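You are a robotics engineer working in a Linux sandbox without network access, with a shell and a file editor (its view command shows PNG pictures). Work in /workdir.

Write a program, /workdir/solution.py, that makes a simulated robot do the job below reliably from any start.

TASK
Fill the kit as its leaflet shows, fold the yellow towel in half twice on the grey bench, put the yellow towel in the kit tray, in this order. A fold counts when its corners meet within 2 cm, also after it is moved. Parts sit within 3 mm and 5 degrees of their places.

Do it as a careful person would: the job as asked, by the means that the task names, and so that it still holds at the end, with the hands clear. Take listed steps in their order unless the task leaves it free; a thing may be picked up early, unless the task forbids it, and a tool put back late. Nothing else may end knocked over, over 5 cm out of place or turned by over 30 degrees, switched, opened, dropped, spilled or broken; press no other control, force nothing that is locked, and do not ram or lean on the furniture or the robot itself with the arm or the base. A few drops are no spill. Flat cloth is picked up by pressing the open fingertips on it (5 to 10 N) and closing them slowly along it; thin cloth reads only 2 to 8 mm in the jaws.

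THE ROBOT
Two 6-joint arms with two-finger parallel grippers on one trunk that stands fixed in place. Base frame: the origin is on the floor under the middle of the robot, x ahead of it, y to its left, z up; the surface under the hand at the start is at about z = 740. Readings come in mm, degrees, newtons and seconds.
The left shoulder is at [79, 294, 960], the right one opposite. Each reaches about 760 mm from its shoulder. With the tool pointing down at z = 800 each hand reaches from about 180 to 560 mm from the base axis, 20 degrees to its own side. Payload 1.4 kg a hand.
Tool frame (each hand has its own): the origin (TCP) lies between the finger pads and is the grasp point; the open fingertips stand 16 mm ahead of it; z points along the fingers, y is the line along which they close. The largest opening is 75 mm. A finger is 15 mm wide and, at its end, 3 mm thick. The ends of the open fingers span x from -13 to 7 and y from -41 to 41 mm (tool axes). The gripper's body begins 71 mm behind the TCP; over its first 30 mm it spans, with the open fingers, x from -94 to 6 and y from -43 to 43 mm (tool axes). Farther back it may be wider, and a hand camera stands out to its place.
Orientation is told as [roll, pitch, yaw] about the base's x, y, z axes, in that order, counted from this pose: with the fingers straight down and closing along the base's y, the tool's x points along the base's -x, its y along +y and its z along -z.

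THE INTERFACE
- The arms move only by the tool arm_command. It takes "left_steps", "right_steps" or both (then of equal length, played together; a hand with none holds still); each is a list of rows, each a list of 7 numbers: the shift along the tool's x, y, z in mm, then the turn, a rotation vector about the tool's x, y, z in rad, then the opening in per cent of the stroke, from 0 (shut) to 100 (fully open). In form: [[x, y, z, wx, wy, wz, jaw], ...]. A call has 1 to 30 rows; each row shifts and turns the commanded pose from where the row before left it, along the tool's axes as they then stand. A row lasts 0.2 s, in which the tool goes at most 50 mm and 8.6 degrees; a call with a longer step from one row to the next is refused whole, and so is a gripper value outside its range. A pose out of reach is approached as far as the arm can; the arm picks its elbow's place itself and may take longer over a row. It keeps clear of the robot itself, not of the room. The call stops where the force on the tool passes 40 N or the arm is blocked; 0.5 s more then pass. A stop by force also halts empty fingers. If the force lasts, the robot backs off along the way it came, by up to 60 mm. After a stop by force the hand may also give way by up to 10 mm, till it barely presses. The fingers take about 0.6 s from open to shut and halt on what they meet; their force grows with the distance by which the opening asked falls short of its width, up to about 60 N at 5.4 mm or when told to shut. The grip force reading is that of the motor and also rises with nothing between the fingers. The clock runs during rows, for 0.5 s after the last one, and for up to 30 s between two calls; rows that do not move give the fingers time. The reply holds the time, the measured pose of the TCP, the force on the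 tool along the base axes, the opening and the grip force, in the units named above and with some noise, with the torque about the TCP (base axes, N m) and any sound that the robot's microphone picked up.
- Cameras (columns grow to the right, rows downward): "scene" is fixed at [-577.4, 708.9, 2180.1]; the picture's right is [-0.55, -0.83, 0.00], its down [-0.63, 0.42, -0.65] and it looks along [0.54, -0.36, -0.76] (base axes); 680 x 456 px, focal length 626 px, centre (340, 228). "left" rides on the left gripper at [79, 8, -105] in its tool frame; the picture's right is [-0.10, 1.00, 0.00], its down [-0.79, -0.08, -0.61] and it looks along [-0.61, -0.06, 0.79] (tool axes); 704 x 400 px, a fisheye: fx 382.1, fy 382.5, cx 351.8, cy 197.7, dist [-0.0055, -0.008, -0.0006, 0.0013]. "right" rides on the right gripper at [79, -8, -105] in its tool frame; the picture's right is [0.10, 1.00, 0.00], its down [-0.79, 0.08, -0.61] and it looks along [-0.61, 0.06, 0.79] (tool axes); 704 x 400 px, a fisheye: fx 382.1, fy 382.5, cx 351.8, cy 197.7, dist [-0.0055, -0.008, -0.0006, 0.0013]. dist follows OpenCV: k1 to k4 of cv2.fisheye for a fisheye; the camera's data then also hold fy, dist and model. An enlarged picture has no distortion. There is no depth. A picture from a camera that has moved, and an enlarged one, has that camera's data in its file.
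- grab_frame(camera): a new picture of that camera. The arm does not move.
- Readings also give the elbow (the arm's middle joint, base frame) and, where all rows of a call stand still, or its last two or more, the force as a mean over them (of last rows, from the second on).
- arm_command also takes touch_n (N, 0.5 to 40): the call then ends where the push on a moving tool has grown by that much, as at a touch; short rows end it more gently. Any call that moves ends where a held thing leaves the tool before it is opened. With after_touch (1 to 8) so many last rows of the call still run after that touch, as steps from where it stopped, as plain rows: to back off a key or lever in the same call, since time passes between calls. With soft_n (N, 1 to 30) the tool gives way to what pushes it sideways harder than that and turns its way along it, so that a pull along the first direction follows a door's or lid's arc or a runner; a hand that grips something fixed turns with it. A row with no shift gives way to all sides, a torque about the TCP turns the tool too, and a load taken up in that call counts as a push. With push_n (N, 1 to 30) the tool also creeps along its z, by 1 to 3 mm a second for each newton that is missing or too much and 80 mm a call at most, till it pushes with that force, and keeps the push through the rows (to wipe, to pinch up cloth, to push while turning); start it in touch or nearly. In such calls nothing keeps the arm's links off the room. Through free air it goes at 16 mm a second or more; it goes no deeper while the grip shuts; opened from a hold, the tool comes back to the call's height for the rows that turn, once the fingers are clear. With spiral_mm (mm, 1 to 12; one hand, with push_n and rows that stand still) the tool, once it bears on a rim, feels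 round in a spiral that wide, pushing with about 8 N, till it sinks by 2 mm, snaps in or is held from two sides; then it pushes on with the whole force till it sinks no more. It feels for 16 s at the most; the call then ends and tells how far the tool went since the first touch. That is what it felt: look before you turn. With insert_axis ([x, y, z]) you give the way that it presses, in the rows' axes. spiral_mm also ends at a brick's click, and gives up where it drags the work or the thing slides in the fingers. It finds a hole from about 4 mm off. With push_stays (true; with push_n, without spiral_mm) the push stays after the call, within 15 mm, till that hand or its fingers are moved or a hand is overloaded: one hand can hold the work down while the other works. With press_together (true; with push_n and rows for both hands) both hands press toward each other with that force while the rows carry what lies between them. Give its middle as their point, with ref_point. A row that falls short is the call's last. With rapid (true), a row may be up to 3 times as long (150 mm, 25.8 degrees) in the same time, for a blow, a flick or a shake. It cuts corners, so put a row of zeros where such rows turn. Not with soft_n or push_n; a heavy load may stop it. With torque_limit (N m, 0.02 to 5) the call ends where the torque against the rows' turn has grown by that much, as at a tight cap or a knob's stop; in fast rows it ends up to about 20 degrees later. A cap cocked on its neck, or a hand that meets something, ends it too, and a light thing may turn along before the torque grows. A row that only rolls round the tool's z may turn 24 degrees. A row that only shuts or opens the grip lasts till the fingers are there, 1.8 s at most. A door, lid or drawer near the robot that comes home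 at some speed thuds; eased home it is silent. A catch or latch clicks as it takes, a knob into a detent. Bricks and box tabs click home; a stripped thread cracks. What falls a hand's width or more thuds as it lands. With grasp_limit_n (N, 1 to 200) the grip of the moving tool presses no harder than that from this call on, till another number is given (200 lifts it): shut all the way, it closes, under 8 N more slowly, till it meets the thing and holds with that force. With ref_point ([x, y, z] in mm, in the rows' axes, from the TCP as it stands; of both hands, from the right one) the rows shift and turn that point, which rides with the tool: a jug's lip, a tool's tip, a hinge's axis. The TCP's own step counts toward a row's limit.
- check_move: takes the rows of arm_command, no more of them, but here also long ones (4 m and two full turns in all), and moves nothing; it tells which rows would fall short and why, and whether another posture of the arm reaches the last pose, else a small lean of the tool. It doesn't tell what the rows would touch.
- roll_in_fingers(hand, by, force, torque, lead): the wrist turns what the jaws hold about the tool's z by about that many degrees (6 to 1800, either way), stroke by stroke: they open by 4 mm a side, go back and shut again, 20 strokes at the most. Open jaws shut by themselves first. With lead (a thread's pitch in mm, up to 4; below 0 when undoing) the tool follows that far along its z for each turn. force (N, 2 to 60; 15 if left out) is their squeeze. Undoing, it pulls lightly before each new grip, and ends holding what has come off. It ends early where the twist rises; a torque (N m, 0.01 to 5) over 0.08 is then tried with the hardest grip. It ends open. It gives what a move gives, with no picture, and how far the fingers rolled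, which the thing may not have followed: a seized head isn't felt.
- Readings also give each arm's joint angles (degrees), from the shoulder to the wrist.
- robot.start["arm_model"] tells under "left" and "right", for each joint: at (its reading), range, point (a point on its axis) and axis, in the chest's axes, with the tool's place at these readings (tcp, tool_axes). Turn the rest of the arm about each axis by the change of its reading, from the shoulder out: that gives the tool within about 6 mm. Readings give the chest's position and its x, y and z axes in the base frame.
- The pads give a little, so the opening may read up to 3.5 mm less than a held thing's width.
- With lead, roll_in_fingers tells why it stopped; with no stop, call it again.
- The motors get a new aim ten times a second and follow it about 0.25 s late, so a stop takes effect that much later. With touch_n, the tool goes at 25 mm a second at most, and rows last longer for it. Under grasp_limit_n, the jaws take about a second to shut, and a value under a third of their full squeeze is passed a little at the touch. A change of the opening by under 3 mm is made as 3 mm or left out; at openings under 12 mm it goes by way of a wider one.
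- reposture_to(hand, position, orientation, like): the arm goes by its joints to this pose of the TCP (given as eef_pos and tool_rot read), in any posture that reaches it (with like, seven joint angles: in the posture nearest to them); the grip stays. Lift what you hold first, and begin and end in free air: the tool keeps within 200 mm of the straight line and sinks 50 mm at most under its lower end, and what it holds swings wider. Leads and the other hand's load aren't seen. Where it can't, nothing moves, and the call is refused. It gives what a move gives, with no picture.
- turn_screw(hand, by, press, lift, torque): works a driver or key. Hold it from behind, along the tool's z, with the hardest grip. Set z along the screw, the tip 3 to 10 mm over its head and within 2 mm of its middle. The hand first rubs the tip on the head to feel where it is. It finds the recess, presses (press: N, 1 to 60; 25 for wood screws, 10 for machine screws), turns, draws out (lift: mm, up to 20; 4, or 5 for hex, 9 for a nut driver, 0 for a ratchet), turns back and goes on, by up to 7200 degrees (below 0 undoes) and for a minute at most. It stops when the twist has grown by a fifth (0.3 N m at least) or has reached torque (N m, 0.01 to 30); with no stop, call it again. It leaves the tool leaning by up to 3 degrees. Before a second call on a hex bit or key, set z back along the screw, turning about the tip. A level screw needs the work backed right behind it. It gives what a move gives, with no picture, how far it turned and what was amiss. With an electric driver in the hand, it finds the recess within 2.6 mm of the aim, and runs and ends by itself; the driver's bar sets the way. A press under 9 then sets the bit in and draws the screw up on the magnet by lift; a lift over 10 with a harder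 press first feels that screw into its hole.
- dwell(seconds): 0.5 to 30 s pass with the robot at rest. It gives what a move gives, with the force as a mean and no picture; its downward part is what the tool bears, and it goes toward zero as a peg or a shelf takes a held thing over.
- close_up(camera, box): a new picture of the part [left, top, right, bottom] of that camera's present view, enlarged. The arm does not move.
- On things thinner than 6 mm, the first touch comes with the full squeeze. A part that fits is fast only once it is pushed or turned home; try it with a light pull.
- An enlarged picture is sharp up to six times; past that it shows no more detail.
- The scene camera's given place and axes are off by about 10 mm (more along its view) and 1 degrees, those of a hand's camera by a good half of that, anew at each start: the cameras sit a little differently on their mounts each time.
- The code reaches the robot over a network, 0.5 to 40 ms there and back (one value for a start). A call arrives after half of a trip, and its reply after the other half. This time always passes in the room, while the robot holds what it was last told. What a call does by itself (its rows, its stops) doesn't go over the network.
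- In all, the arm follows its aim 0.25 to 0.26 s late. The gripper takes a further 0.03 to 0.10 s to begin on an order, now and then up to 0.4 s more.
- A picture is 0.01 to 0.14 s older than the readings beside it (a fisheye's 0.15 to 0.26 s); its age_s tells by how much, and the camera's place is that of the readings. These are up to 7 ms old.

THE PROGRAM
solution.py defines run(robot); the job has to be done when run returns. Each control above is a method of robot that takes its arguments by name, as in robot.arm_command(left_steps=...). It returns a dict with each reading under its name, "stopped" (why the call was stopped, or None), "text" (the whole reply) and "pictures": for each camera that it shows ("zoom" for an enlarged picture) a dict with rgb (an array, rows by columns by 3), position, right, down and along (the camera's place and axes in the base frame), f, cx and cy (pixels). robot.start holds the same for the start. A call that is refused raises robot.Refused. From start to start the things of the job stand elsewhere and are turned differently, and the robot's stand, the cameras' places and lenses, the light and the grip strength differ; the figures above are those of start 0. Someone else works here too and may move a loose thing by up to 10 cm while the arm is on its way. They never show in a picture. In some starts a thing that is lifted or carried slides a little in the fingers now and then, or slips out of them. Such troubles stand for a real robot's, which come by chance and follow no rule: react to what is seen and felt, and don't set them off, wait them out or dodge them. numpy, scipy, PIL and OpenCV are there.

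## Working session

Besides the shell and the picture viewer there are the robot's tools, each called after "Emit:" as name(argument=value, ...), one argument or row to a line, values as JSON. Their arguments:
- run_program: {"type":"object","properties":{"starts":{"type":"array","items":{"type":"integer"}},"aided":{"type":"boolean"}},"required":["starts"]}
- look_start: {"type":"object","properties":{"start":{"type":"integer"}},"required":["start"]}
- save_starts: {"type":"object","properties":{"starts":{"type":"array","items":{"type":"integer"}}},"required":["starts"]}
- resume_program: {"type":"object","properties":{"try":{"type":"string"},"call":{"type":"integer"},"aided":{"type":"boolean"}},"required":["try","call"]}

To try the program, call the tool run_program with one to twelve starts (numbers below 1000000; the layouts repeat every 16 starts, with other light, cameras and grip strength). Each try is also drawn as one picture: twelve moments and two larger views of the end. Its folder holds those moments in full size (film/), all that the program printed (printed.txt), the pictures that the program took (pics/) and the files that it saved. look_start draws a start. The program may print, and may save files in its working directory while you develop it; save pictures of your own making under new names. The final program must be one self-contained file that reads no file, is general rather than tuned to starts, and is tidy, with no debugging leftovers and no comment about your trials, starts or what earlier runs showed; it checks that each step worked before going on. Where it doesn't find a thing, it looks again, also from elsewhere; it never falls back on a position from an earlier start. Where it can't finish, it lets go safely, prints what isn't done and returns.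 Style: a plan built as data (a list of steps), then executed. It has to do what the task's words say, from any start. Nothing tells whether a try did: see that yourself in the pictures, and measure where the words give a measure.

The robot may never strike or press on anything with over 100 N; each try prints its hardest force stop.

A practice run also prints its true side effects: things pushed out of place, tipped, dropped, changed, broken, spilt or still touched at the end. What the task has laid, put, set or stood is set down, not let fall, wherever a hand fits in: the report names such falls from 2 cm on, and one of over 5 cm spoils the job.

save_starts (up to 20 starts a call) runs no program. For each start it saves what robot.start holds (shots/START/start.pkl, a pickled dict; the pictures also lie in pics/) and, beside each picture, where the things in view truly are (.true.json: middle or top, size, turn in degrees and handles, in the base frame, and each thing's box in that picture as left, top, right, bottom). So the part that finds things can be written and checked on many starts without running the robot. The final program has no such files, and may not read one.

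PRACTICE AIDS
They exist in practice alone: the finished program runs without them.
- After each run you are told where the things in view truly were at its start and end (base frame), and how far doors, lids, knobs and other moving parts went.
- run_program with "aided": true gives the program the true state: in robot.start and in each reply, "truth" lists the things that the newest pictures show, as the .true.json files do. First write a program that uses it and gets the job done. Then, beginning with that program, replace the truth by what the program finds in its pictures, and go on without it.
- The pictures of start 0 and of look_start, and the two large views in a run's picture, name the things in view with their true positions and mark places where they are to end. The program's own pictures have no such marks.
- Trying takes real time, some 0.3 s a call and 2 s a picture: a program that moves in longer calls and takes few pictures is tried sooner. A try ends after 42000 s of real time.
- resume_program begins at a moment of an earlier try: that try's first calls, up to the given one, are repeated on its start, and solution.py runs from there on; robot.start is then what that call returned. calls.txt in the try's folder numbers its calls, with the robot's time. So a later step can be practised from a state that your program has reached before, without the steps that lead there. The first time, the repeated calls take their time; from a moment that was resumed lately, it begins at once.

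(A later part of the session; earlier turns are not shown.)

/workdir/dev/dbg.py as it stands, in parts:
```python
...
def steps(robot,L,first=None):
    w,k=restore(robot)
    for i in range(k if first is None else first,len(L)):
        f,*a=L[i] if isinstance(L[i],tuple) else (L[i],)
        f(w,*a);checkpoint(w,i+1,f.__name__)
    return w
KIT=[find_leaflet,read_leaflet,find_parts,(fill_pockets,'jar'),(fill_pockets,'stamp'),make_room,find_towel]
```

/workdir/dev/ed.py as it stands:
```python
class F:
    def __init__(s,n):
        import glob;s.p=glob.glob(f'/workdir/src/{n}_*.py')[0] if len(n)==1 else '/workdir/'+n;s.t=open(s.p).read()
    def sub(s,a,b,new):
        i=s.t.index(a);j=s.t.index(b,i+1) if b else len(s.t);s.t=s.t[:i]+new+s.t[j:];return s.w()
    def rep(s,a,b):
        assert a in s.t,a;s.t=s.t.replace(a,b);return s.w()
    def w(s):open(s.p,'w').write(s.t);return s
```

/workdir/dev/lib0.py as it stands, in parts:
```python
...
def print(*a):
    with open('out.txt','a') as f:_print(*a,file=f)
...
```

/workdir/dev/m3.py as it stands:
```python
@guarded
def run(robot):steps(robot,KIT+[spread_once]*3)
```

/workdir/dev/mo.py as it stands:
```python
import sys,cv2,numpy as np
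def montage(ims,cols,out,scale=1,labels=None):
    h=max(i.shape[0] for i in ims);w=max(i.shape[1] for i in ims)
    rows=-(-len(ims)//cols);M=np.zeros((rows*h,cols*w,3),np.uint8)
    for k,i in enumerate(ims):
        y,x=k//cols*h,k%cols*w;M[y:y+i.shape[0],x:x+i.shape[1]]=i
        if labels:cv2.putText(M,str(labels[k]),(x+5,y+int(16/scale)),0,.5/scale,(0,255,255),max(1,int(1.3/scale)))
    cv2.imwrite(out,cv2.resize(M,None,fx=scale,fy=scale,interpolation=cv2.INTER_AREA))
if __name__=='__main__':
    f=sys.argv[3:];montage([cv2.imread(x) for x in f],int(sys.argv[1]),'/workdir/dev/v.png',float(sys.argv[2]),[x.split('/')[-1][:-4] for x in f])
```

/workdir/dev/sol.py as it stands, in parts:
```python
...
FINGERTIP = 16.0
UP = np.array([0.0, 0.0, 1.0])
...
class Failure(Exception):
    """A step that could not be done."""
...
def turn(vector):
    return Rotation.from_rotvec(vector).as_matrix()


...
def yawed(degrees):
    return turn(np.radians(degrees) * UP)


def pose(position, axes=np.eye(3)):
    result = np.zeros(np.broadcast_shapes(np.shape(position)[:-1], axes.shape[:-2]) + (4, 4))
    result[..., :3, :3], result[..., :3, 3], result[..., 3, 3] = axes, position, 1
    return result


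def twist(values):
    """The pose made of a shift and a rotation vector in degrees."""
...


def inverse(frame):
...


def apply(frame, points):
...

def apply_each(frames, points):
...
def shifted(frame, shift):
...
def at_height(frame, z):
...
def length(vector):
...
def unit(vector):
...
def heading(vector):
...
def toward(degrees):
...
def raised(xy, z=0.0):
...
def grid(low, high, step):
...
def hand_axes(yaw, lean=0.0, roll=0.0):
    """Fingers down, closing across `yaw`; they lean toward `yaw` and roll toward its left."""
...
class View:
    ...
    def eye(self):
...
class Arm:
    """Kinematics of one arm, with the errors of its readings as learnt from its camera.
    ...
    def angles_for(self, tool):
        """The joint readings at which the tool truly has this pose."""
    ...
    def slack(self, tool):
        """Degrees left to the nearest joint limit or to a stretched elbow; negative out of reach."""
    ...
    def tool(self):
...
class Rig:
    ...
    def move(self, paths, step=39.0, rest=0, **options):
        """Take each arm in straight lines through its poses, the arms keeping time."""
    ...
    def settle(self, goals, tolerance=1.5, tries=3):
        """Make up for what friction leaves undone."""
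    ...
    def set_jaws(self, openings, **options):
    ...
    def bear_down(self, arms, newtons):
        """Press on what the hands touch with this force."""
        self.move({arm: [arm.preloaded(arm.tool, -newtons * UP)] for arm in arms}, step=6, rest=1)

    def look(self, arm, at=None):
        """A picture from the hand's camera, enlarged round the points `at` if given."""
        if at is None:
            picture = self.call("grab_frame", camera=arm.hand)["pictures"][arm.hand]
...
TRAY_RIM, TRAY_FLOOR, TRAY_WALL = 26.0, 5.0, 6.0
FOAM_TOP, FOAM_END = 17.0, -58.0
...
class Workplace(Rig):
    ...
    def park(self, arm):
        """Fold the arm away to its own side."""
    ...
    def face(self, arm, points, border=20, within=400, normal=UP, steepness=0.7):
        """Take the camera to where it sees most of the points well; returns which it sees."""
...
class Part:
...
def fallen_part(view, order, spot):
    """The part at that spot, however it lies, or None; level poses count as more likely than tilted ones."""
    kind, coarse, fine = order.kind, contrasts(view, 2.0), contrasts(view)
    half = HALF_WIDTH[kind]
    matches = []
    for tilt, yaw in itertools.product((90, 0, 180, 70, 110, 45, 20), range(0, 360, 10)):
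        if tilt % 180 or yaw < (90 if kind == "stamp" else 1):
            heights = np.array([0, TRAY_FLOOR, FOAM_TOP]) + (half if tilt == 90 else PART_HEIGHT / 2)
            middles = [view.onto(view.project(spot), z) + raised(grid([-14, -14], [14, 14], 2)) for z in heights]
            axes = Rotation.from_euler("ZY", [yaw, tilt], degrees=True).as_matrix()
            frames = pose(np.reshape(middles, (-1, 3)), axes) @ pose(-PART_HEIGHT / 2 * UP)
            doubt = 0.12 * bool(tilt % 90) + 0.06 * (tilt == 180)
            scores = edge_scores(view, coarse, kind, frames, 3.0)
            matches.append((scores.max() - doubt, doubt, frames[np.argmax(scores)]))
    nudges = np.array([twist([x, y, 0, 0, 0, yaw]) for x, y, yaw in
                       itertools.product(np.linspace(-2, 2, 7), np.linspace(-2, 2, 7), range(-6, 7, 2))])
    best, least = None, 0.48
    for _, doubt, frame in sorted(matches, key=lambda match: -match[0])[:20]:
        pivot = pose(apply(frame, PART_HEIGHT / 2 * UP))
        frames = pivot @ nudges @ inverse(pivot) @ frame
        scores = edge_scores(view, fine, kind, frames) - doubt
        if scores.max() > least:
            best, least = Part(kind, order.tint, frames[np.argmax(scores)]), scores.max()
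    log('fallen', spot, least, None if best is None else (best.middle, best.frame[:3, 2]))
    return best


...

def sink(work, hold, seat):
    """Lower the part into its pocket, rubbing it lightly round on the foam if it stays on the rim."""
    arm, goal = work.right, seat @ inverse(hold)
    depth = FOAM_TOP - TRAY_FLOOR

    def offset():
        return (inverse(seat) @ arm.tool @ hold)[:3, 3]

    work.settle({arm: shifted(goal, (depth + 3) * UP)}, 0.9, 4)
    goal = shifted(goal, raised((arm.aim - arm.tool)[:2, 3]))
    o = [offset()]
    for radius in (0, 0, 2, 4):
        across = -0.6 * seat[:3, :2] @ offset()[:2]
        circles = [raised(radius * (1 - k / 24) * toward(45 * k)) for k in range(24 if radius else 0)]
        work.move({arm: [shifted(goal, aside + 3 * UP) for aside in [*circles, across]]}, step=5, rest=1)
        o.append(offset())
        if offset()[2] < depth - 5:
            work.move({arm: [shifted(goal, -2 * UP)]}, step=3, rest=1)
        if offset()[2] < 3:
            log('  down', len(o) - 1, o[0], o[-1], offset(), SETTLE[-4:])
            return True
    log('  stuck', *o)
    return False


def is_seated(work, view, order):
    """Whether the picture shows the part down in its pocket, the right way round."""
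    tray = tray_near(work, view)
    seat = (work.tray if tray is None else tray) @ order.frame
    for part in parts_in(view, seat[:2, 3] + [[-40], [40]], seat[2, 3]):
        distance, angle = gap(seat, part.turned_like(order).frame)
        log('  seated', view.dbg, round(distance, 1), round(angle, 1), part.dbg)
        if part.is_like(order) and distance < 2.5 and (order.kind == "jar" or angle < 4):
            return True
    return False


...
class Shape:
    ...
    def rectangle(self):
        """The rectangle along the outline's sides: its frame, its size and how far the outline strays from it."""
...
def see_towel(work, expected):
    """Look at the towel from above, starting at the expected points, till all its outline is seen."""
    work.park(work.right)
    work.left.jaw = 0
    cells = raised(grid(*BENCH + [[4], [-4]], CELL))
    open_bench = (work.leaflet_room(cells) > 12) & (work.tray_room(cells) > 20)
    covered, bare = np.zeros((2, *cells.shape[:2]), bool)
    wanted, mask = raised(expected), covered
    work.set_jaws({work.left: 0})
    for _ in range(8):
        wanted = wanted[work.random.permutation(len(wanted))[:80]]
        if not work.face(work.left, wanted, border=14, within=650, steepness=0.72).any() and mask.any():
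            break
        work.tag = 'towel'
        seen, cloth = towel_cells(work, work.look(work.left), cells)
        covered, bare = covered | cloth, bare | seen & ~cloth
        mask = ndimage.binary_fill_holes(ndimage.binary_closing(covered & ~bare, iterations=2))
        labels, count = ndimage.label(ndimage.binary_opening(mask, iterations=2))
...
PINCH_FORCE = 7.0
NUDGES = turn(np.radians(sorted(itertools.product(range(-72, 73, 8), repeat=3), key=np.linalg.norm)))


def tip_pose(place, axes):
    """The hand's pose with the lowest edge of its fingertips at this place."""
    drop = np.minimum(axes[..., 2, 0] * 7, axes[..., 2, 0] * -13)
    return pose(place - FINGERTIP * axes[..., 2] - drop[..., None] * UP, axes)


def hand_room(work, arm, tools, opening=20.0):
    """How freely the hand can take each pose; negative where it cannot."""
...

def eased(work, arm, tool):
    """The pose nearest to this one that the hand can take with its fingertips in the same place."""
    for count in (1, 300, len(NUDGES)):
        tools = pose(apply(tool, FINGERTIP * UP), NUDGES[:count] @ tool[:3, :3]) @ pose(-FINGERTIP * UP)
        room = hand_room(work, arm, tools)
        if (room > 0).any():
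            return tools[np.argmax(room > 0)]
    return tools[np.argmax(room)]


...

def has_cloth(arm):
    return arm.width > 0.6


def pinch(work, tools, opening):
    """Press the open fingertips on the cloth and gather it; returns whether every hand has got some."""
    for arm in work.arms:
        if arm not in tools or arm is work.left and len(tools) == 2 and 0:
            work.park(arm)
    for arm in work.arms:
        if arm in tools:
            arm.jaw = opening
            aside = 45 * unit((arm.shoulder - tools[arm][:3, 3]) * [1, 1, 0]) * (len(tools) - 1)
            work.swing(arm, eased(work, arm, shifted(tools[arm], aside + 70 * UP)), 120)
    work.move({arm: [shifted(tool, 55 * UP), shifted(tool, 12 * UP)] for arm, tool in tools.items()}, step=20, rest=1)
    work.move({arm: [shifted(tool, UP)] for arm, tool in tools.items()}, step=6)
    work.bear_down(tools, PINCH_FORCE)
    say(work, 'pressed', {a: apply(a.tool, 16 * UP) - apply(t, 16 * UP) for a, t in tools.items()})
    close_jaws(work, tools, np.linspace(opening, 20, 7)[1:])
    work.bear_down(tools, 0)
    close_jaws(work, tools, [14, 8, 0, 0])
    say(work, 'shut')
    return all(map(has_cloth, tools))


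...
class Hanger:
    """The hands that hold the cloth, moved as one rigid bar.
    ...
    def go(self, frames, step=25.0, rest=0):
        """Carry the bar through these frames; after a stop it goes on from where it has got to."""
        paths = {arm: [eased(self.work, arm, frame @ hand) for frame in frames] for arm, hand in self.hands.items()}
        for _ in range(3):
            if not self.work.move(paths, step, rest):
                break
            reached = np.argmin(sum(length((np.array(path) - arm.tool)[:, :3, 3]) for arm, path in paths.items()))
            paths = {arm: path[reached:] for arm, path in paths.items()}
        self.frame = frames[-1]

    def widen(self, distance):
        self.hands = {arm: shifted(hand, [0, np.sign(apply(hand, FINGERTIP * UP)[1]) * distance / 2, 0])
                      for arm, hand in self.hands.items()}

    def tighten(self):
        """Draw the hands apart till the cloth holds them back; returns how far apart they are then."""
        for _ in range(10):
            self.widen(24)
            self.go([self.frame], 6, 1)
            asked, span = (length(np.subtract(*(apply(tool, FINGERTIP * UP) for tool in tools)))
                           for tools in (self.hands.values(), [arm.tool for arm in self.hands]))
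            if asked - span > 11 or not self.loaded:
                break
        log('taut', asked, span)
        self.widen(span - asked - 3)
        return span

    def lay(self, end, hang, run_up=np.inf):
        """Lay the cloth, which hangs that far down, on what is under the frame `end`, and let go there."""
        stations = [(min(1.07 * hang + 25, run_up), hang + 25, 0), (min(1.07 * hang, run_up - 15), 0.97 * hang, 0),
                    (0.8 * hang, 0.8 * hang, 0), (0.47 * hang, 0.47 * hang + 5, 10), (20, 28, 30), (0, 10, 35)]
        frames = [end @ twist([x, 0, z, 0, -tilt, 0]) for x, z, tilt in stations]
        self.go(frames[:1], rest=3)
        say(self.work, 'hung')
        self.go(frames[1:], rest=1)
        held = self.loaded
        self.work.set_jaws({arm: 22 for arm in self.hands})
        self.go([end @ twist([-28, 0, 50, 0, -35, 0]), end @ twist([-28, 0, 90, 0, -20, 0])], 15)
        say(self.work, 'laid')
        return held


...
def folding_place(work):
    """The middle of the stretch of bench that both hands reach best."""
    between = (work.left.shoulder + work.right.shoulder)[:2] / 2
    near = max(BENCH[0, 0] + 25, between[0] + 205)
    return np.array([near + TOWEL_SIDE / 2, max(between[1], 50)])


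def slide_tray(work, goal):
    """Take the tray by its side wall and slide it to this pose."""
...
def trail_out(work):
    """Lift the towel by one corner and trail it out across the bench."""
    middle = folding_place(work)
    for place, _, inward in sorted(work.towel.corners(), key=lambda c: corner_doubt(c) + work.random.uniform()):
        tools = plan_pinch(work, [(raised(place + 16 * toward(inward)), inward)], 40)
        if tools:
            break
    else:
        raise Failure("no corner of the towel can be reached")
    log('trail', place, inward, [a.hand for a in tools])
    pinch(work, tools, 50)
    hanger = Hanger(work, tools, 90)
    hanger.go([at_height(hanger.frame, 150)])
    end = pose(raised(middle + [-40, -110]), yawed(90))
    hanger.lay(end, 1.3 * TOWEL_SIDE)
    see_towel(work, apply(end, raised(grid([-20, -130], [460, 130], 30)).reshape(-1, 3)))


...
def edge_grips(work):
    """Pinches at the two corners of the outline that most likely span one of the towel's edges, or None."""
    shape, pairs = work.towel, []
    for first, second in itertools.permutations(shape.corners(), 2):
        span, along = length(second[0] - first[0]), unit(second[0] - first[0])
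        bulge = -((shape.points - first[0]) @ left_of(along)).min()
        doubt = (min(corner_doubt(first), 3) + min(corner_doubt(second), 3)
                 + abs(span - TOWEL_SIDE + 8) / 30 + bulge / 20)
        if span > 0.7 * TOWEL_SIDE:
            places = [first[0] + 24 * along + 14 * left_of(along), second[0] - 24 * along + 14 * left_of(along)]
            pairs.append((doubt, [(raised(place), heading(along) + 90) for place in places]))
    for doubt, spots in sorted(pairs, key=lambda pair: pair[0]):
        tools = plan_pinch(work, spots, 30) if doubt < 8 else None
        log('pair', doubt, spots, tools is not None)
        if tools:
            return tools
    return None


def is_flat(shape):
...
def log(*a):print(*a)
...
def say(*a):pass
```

Emit:
run_program(
  starts=[7],
  aided=true,
)

```text
start 7: the program ran to its end; ended at 145 s after 100 calls; force stops 0; side effects: none; picture: runs/046_start7/film.png
truly, at the start (base frame, mm): red plum stamp middle [451.0, -370.0, 760.0], turned 154.0 degrees; blue wave stamp middle [568.0, -199.0, 760.0], turned -55.0 degrees; green pine stamp middle [654.0, -255.0, 760.0], turned 27.0 degrees; purple iris stamp middle [410.0, -156.0, 760.0], turned -72.0 degrees; red ink jar middle [733.0, -232.0, 760.0], turned -146.0 degrees; blue ink jar middle [547.0, -281.0, 760.0], turned 126.0 degrees; green ink jar middle [435.0, -262.0, 760.0], turned 105.0 degrees; yellow towel middle [435.0, 380.0, 759.0], its own corners [[459.0, 392.0, 741.0], [424.0, 289.0, 741.0], [448.0, 324.0, 782.0], [360.0, 477.0, 741.0]], 24% lying open; grey bench top [635.0, 180.0, 740.0], turned 90.0 degrees; kit tray top [549.0, -5.0, 745.0], turned 90.0 degrees; kit tray middle [495.0, -5.0, 753.0],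 turned -90.0 degrees
truly, at the end (base frame, mm): red plum stamp middle [451.0, -370.0, 760.0], turned 154.0 degrees; blue wave stamp middle [568.0, -199.0, 760.0], turned -55.0 degrees; green pine stamp middle [654.0, -255.0, 760.0], turned 27.0 degrees; purple iris stamp middle [410.0, -156.0, 760.0], turned -72.0 degrees; red ink jar middle [733.0, -232.0, 760.0], turned -146.0 degrees; blue ink jar middle [547.0, -281.0, 760.0], turned 126.0 degrees; green ink jar middle [435.0, -262.0, 760.0], turned 105.0 degrees; yellow towel middle [435.0, 380.0, 759.0], its own corners [[459.0, 392.0, 741.0], [424.0, 289.0, 741.0], [448.0, 324.0, 782.0], [360.0, 477.0, 741.0]], 24% lying open; grey bench top [635.0, 180.0, 740.0], turned 90.0 degrees; kit tray top [549.0, -5.0, 745.0], turned 90.0 degrees; kit tray middle [495.0, -5.0, 753.0], turned -90.0 degrees
```

```bash
cd /workdir; cat runs/046_start7/out.txt
```

```text
19: 1 [0.2 0.1 -0.7] [0.6 0.8 1.]
35: 0.5 [-0.4 -0.5 -1.4] [0.6 0.7 1.4]
51: 0 [-0.2 -0.1 -1.4] [1.4 1.3 3.]
68: 1 [-0.7 -0.6 -1.2] [0.7 0.5 0.6]
84: 0.5 [-1.5 -0.2 -0.6] [0.5 0.5 1.]
100: 0 [-1.2 0.7 0.] [0.7 1. 2.1]
100: [0.13, 0.09, 0.44, 0.24, 0.29, 0.41, 0.26, 0.26]
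100: real time 90
```

```bash
cd /workdir/dev; python3 - <<'E'
from ed import F
k=F('f')
k.rep("foot_outward","top_outward").rep("* [-1, -1, 0], 1)","* [1, 1, 0], 1)")
k.sub("    work.settle({arm: shifted(goal, (depth + 3)","    o = [offset()]",'''    work.move({arm: [shifted(goal, (depth + 2) * UP)]}, step=3, rest=1)
''').rep("across = -0.6 *","across = -0.4 *").rep("for clearance in (22, 15)","for clearance in (22, 18)")
E
cd ..; ./mk.sh dev/m3.py; cat > lg.sh <<'E'
#!/bin/bash
cd /workdir; for r in $(ls runs | tail -${1:-1}); do [ ${1:-1} -gt 1 ] && echo "== $r"; grep -v -E " hold |seated|plan seats|True \[.?., .?., .?., 0|'jar'| down 1|CP next [1-4] ${2:+|$2}" runs/$r/out.txt | cut -c1-${3:-190}; done
E
chmod +x lg.sh
```

```text
(no output)
```

Emit:
resume_program(
  try="runs/045_start7",
  call=83,
  aided=true,
)

```text
start 7: the program ran to its end; ended at 645 s after 253 calls; force stops 0; side effects: kit towel is still touched; picture: runs/047_start7/film.png
truly, at the start (base frame, mm): red plum stamp middle [451.0, -370.0, 760.0], turned 154.0 degrees; blue wave stamp middle [568.0, -199.0, 760.0], turned -55.0 degrees; green pine stamp middle [654.0, -255.0, 760.0], turned 27.0 degrees; purple iris stamp middle [410.0, -156.0, 760.0], turned -72.0 degrees; red ink jar middle [733.0, -232.0, 760.0], turned -146.0 degrees; blue ink jar middle [547.0, -281.0, 760.0], turned 126.0 degrees; green ink jar middle [435.0, -262.0, 760.0], turned 105.0 degrees; yellow towel middle [435.0, 380.0, 759.0], its own corners [[459.0, 392.0, 741.0], [424.0, 289.0, 741.0], [448.0, 324.0, 782.0], [360.0, 477.0, 741.0]], 24% lying open; grey bench top [635.0, 180.0, 740.0], turned 90.0 degrees; kit tray top [549.0, -5.0, 745.0], turned 90.0 degrees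; kit tray middle [495.0, -5.0, 753.0], turned -90.0 degrees
truly, at the end (base frame, mm): red plum stamp middle [364.0, -224.0, 765.0], turned -91.0 degrees; blue wave stamp middle [364.0, -275.0, 765.0], turned -90.0 degrees; green pine stamp middle [362.0, -327.0, 765.0], turned -91.0 degrees; purple iris stamp middle [362.0, -380.0, 765.0], turned -90.0 degrees; red ink jar middle [415.0, -237.0, 765.0], turned -146.0 degrees; blue ink jar middle [414.0, -302.0, 765.0], turned -145.0 degrees; green ink jar middle [413.0, -367.0, 765.0], turned 135.0 degrees; yellow towel middle [562.0, -60.0, 906.0], its own corners [[618.0, -117.0, 878.0], [560.0, -14.0, 1127.0], [574.0, -26.0, 801.0], [526.0, 25.0, 750.0]], 18% lying open; grey bench top [635.0, 180.0, 740.0], turned 90.0 degrees; kit tray top [553.0, -303.0, 745.0], turned 90.0 degrees; kit tray middle [499.0, -303.0, 753.0], turned -90.0 degrees; kit leaflet middle [834.0, 150.0, 873.0], turned -84.0 degrees
```

```bash
cd /workdir && ./lg.sh; cd dev; python3 vs.py 1 4 .9 2>&1 | tail -1
```

```text
134:  stuck [1.3 2.5 13.] [1.6 2.6 12.2] [1.6 2.6 12.2] [1.7 2.7 12.6] [2.3 2.9 12.5]
144:  stuck [1.4 3.2 12.8] [2.2 3.7 11.9] [1.9 3.6 11.9] [3.1 2.9 11.9] [2.2 4.1 12.1]
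157: plan resting_places 32.00
174: STOP stopped in row 6 right hand: the held thing left the tool; the commanded pose is now the measured one
174: RESYNC 187.87, 29.80
182: fallen [20.8 -213.3 20.] 0.67 [21.5, -213.9, 20.], [0., 0., 1.]
182: plan resting_places 0.0
184: take stamp 89 [21.5 -213.9] False [3, 1, 14, 0, 0, 0], 0.55, 0.88
199: fallen [-140.1 -387.9 20.] 0.63 [-135.9, -384.3, 14.], [-0.7, -0.7, 0.]
199: plan resting_places 45.99
201: take stamp 89 [-122.5 -369.5] False [-1, -1, 0, 0, 0, 0], 0.65, 0.95
226:  stuck [-1.8 -0.1 11.6] [-0.9 -0.4 10.2] [-1.2 0.8 10.6] [-0.7 -0.3 10.7] [-0.8 0.3 10.6]
236:  stuck [-1.4 -0.1 12.1] [-0.9 -0.2 10.6] [-1.1 -0. 10.6] [-0.9 -0.1 10.7] [-1.1 0.3 10.6]
250: CP next 5 fill_pockets t 420.7 423
252: refind [-1. 0.1 0.8] -0.00
261: refind [4.6 -295.7 -0.1] -0.08
262: CP next 6 make_room t 447.1 449
267: CP next 7 find_towel t 460.4 458
267: shape 0.25 [207.4 132.] 27.02 [[-116., 341.], 137, [-36., 289.], 102, [42., 369.], 126, [28., 416.], 125, [-56., 484.], 140, [-130., 503.], 95]
267: trail [-130.2 502.9] -60.60 ['left']
271: pressed 50.4, 3 29.6, 205 [[0.6, 0.2, 3.3]]
274: shut 2.5, 5 29.6, 205 [[-36, 396, 1], [-71, 294, 1], [-47, 330, 42], [-135, 475, 1]]
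276: hung 2.5, 440 29.6, 205 [[-47, 427, 186], [-7, 380, 57], [-86, 416, 170], [-63, 406, 422]]
279: laid 21.6, 92 29.6, 205 [[-36, 220, 2], [47, 306, 1], [-97, 84, 1], [-76, -61, 2]]
283: CP next 8 spread_once t 502.7 551
283: shape 0.58 [161.9 374.2] 37.31 [[-64., -98.], 97, [-26., -74.], 139, [71., 117.], 158, [108., 211.], 121, [48., 306.], 91, [-142., 152.], 133]
283: pair 5.33 [[-64.8, -70.3, 0.], 150.85, [84.1, 196.6, 0.], 150.85] True
288: pressed 49.8, 1 49.8, 0 [[-1.6, 1.4, 0.5], [0.2, -5. , 1.]]
291: shut 2.3, 6 2.5, 10 [[-29, 215, 2], [62, 297, 1], [-99, 81, 1], [-84, -76, 9]]
295: taut 366.82 352.18
296: hung 2.3, 318 2.3, 326 [[167, 135, 179], [158, 283, 239], [198, 6, 90], [185, -141, 321]]
299: laid 22.3, 93 22.3, 98 [[-53, 132, 1], [-121, 291, 3], [67, 10, 1], [-192, -134, 1]]
306: CP next 9 spread_once t 564.1 704
306: shape 0.64 [268.4 329.] 107.73 [[-177., -149.], 58, [65., 13.], 90, [-119., 289.], 92, [-192., 215.], 141]
306: pair 1.45 [[40.4, 25.5, 0.], 213.72, [-116.9, 261.1, 0.], 213.72] True
313: pressed 50.0, 2 50.4, 1 [[-3.7, 1.8, -3.4], [-1.2, -1.5, 2.]]
316: shut 2.3, 4 2.3, 6 [[-51, 134, 1], [-125, 267, 12], [61, 35, 2], [-188, -127, 1]]
318: taut 302.50 287.54
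319: hung 2.1, 318 2.3, 325 [[175, 221, 51], [176, 199, 324], [200, -95, 337], [191, -109, 44]]
322: REACH ['right hand n: row 1 row 1: the arm would meet the other arm; short by 16.0 mm and 3.0 degrees']
322: laid 22.3, 20 22.3, 13 [[97, 216, 1], [-186, 182, 45], [-160, -115, 29], [88, -120, 14]]
323: REACH ['right hand n: row 1 row 1: the arm would meet the other arm; short by 29.0 mm and 0.0 degrees']
324: REACH ['right hand n: row 1 row 1: the arm would meet the other arm; short by 20.0 mm and 6.0 degrees']
324: RESYNC 531.83, 179.22
325: REACH ['right hand n: row 1 row 1: the arm would meet the other arm; short by 31.0 mm and 0.0 degrees']
326: REACH ['right hand n: row 1 row 1: the arm would meet the other arm; short by 20.0 mm and 6.0 degrees']
326: RESYNC 531.83, 179.22
327: REACH ['right hand n: row 1 row 1: the arm would meet the other arm; short by 36.0 mm and 0.0 degrees']
328: REACH ['right hand n: row 1 row 1: the arm would meet the other arm; short by 20.0 mm and 6.0 degrees']
328: RESYNC 531.83, 179.22
330: REACH ['left hand o: row 1 row 1: the arm would meet the other arm; short by 4.0 mm and 5.0 degrees']
330: RESYNC 422.91, 23.11
336: CP next 10 spread_once t 645.0 898
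336: real time 898
```

```bash
cd /workdir/dev; cp v.png v1.png; python3 - <<'E'
import cv2,glob,numpy as np
f=sorted(glob.glob('../runs/047_start7/film/*'));print([x.split('/')[-1] for x in f][-5:])
a=cv2.imread('v1.png');b=np.hstack([cv2.resize(cv2.imread(x),(480,322)) for x in f[-5:-2]]);cv2.imwrite('v.png',np.vstack([a,cv2.resize(b,(a.shape[1],322))]))
E
```

```text
['07_257s.png', '08_326s.png', '09_430s.png', '10_544s.png', '11_645s.png']
```

View /workdir/dev/v.png

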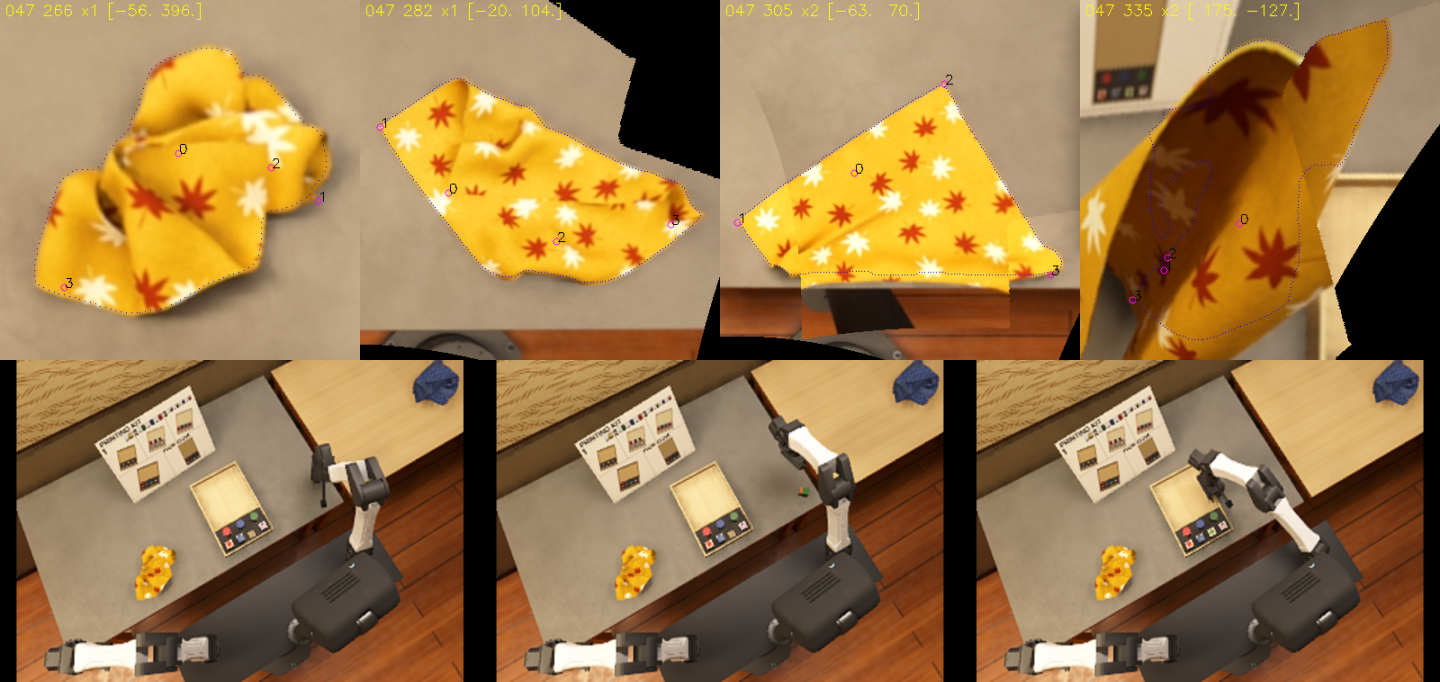

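```bash
cd /workdir/dev; python3 - <<'E'
from ed import F
k=F('f');g=F('g');h=F('h');i=F('i')
k.sub("def sink","def is_seated",'''def sink(work, hold, seat):
    """Lower the part into its pocket; if it lands on the foam, try again a little to each side."""
    arm, goal = work.right, seat @ inverse(hold)
    depth = FOAM_TOP - TRAY_FLOOR

    def offset():
        return (inverse(seat) @ arm.tool @ hold)[:3, 3]

    o = []
    for aside in [np.zeros(2), *2.2 * toward(heading(goal[:3, 0]) + np.array([0, 180, 90, 270]))]:
        above = shifted(goal, raised(aside, depth + 4))
        work.move({arm: [above]}, step=4, rest=1)
        work.settle({arm: above}, 1.8, 2)
        work.move({arm: [shifted(arm.aim, raised(0.4 * (above - arm.tool)[:2, 3], -depth - 1))]}, step=4, rest=1)
        o.append(offset())
        if offset()[2] < depth - 4:
            work.move({arm: [shifted(arm.aim, -5 * UP)]}, step=3, rest=1)
        if offset()[2] < 3:
            log('  down', len(o), *o, offset(), SETTLE[-2:])
            return True
    log('  stuck', *o)
    return False


''')
F('d').rep("0.06 * (tilt == 180)","0.06 * (tilt % 180 == 0)")
g.rep("    work.left.jaw = 0\n","").rep("    work.set_jaws({work.left: 0})\n","")
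h.sub("NUDGES =","def tip_pose",'''# Turns of a hand about the axes of a hanger, those that disturb the cloth least coming first.
NUDGES = turn(np.radians(sorted(itertools.product(range(-72, 73, 6), repeat=3),
                                key=lambda angles: length(np.multiply(angles, [1, 0.3, 1.3])))))


''')
h.sub("def eased","def has_cloth",'''def own_side(tools, bar, side):
    """How far a hand keeps to its own side of the middle of the bar that two hands form."""
    across = apply_each(inverse(bar) @ tools, Arm.GUARD[:, :3])[..., 1]
    return (side * across - Arm.GUARD[:, 3]).min(-1) + 5 if side else np.inf


def eased(work, arm, tool, bar=np.eye(4), side=0):
    """The pose nearest to this one that the hand can take with its fingertips in the same place."""
    for count in (1, 400, len(NUDGES)):
        axes = bar[:3, :3] @ NUDGES[:count] @ bar[:3, :3].T @ tool[:3, :3]
        tools = pose(apply(tool, FINGERTIP * UP), axes) @ pose(-FINGERTIP * UP)
        room = np.minimum(hand_room(work, arm, tools), own_side(tools, bar, side) + 3)
        if (room > 0).any():
            return tools[np.argmax(room > 0)]
    return tools[np.argmax(room)]


def best_pinch(work, arm, place, axis, play, bar, side):
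    """The best pose for a pinch that closes within `play` degrees of the heading `axis`, and its merit."""
    flip, slew, lean = (values.ravel() for values in
                        np.meshgrid([-90, 90], np.arange(-play, play + 1, 10), np.arange(-21, 55, 3)))
    tools = tip_pose(place, hand_axes(axis + flip + slew, lean))
    room = np.minimum(hand_room(work, arm, tools, 55), arm.slack(shifted(tools, 40 * UP)))
    merit = np.minimum(room, 6) - 0.12 * abs(lean) - 0.2 * abs(slew) - 1.5 * abs(arm.angles_for(tools)[:, 5])
    merit += 2 * side * tools[:, :3, 0] @ bar[:3, 1]
    merit[np.minimum(room, own_side(tools, bar, side)) <= 0] = -np.inf
    return tools[np.argmax(merit)], merit.max()


def plan_pinch(work, places, axis, play=0):
    """The best hands and poses for pinches at one or two places on the bench, or None."""
    places = raised(places)
    bar = pose(places.mean(0), yawed(heading(places[0] - places[-1]) - 90))
    best, most = None, -np.inf
    for arms in itertools.permutations(work.arms, len(places)):
        uncrossed = unit(places[0] - places[-1]) @ unit(arms[0].shoulder - arms[-1].shoulder)
        tools, merits = zip(*(best_pinch(work, arm, place, axis, play, bar, side * (len(places) - 1))
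                              for arm, place, side in zip(arms, places, (1, -1))))
        if uncrossed > -0.3 and sum(merits) > most:
            best, most = dict(zip(arms, tools)), sum(merits)
    return best


''')
h.rep(" or arm is work.left and len(tools) == 2 and 0","")
h.rep('''        paths = {arm: [eased(self.work, arm, frame @ hand) for frame in frames] for arm, hand in self.hands.items()}
''','''        paths = {arm: [eased(self.work, arm, frame @ hand, frame, self.sides[arm]) for frame in frames]
                 for arm, hand in self.hands.items()}
''').rep('''for arm in arms}

    @property
    def place''','''for arm in arms}
        self.sides = {arm: np.sign(round(apply(hand, FINGERTIP * UP)[1])) for arm, hand in self.hands.items()}

    @property
    def place''').sub("    def widen","    def tighten",'''    def widen(self, distance):
        self.hands = {arm: shifted(hand, [0, self.sides[arm] * distance / 2, 0]) for arm, hand in self.hands.items()}

''').rep('''        self.go([end @ twist([-28, 0, 50, 0, -35, 0]), end @ twist([-28, 0, 90, 0, -20, 0])], 15)
''','''        self.go([end @ twist([-22, 0, 55, 0, -30, 0])], 15)
        self.widen(90)
        self.go([end @ twist([-10, 0, 110, 0, -10, 0])])
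''')
i.rep("BENCH[0, 0] + 25, between","BENCH[0, 0] + 45, between").rep("plan_pinch(work, [(raised(place + 16 * toward(inward)), inward)], 40)","plan_pinch(work, [place + 16 * toward(inward)], inward, 40)")
i.rep("pairs.append((doubt, [(raised(place), heading(along) + 90) for place in places]))","pairs.append((doubt, places, heading(along) + 90))").rep("for doubt, spots in sorted","for doubt, places, axis in sorted").rep("plan_pinch(work, spots, 30)","plan_pinch(work, places, axis, 30)").rep("doubt, spots, tools is","doubt, places, tools is")
i.t+='''

def loading_place(work):
    """Where the tray stands while the towel is laid into it."""
    y = folding_place(work)[1] - 85
    return pose([0, y if y > 30 else 0, 0])


def fold(work, crease, size, end):
    """Pinch up the towel along the y axis of the frame `crease`, and lay it down doubled at `end`."""
    places = apply(crease, np.outer([-1, 1], [0, size[1] / 2 - 32, 0]))
    tools = plan_pinch(work, places, heading(crease[:3, 0]))
    if tools is None:
        raise Failure("the towel's middle line cannot be reached")
    log('fold', size, places, [(a.hand, round(heading(-t[:3, 0])), round(np.degrees(np.arccos(-t[2, 2])))) for a, t in tools.items()])
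    pinch(work, tools, 56)
    hanger = Hanger(work, tools, heading(end[:3, 0]))
    hanger.widen(6)
    hanger.go([at_height(hanger.frame, size[0] / 2 + 15)], 18)
    hanger.lay(end, size[0] / 2 - 18)
    is_flat(see_towel(work, apply(end, raised(grid([-40, -size[1] / 2 - 20], size / 2 + 20, 30)).reshape(-1, 3))))


def fold_once(work):
    frame, size, _ = work.towel.rectangle()
    fold(work, frame @ twist([0, 0, 0, 0, 0, 90]), size[::-1], pose(raised(folding_place(work) + [0, -65]), yawed(90)))


def fold_again(work):
    frame, size, _ = work.towel.rectangle()
    fold(work, frame, size, pose([folding_place(work)[0] - 85, loading_place(work)[1, 3] + 220, 0]))


def fetch_tray(work):
    slide_tray(work, loading_place(work))


def stow_towel(work):
    frame, size, _ = work.towel.rectangle()
    places = apply(frame, [[14 - size[0] / 2, side * (size[1] / 2 - 32), 0] for side in (-1, 1)])
    tools = plan_pinch(work, places, heading(frame[:3, 0]))
    pinch(work, tools, 50)
    hanger = Hanger(work, tools, 0)
    hanger.widen(4)
    end = work.tray @ pose([-5, 0, TRAY_FLOOR])
    hanger.go([hanger.frame @ pose([60, 0, 90]), hanger.frame @ pose([110, 0, 190]), end @ pose([135, 0, 185])], 18)
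    hanger.lay(end, size[0] - 35, 140)
    work.park(work.right)
    work.face(work.left, apply(work.tray, raised(grid([-50, -100], [160, 100], 50)).reshape(-1, 3)), within=600)
    work.tag = 'end'
    work.look(work.left)
    say(work, 'end')
''';i.w()
E
cd ..; cat > dev/m3.py <<'E'
@guarded
def run(robot):steps(robot,KIT+[spread_once]*4+[fold_once,fold_again,fetch_tray,stow_towel])
E
./mk.sh dev/m3.py
```

```text
(no output)
```

Emit:
resume_program(
  try="runs/047_start7",
  call=306,
  aided=true,
)

```text
start 7: the program ran to its end; ended at 487 s after 0 calls; force stops 2, the hardest at 51 N; side effects: none; picture: runs/048_start7/film.png
truly, at the start (base frame, mm): red plum stamp middle [451.0, -370.0, 760.0], turned 154.0 degrees; blue wave stamp middle [568.0, -199.0, 760.0], turned -55.0 degrees; green pine stamp middle [654.0, -255.0, 760.0], turned 27.0 degrees; purple iris stamp middle [410.0, -156.0, 760.0], turned -72.0 degrees; red ink jar middle [733.0, -232.0, 760.0], turned -146.0 degrees; blue ink jar middle [547.0, -281.0, 760.0], turned 126.0 degrees; green ink jar middle [435.0, -262.0, 760.0], turned 105.0 degrees; yellow towel middle [435.0, 380.0, 759.0], its own corners [[459.0, 392.0, 741.0], [424.0, 289.0, 741.0], [448.0, 324.0, 782.0], [360.0, 477.0, 741.0]], 24% lying open; grey bench top [635.0, 180.0, 740.0], turned 90.0 degrees; kit tray top [549.0, -5.0, 745.0], turned 90.0 degrees; kit tray middle [495.0, -5.0, 753.0], turned -90.0 degrees
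truly, at the end (base frame, mm): red plum stamp middle [350.0, 45.0, 765.0], turned -86.0 degrees; blue wave stamp middle [354.0, -10.0, 766.0], turned -86.0 degrees; purple iris stamp middle [361.0, -110.0, 765.0], turned -86.0 degrees; red ink jar middle [402.0, 35.0, 765.0], turned -141.0 degrees; blue ink jar middle [406.0, -29.0, 765.0], turned -141.0 degrees; green ink jar middle [410.0, -94.0, 765.0], turned 136.0 degrees; yellow towel middle [463.0, 98.0, 761.0], its own corners [[433.0, 181.0, 743.0], [529.0, 262.0, 741.0], [313.0, 107.0, 741.0], [440.0, -77.0, 779.0]], 41% lying open; grey bench top [635.0, 180.0, 740.0], turned 90.0 degrees; kit tray top [545.0, -20.0, 745.0], turned 94.0 degrees; kit leaflet middle [834.0, 150.0, 873.0], turned -84.0 degrees; kit tray middle [491.0, -24.0, 753.0], turned -86.0 degrees
```

```bash
cd /workdir && ./lg.sh; cd dev; python3 vs.py 1 4 .9 2>&1 | tail -1
```

```text
Traceback (most recent call last):
  File "solution.py", line 1911, in run
    try:f(robot)
        ~^^^^^^^
  File "solution.py", line 1959, in run
    def run(robot):steps(robot,KIT+[spread_once]*4+[fold_once,fold_again,fetch_tray,stow_towel])
                   ~~~~~^^^^^^^^^^^^^^^^^^^^^^^^^^^^^^^^^^^^^^^^^^^^^^^^^^^^^^^^^^^^^^^^^^^^^^^^
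  File "solution.py", line 1952, in steps
    w,k=restore(robot)
        ~~~~~~~^^^^^^^
  File "solution.py", line 1950, in restore
    S=min(L,key=lambda S:length(np.subtract(S['pos'],r['left_eef_pos']+r['right_eef_pos'])));w=_work(S['w']);w.robot=robot;Rig.n=S['n'];Rig.truth.update(S['truth']);Rig.T0=S['T0'];return w,S
ValueError: min() iterable argument is empty
0: real time 412
ValueError: max() iterable argument is empty
```

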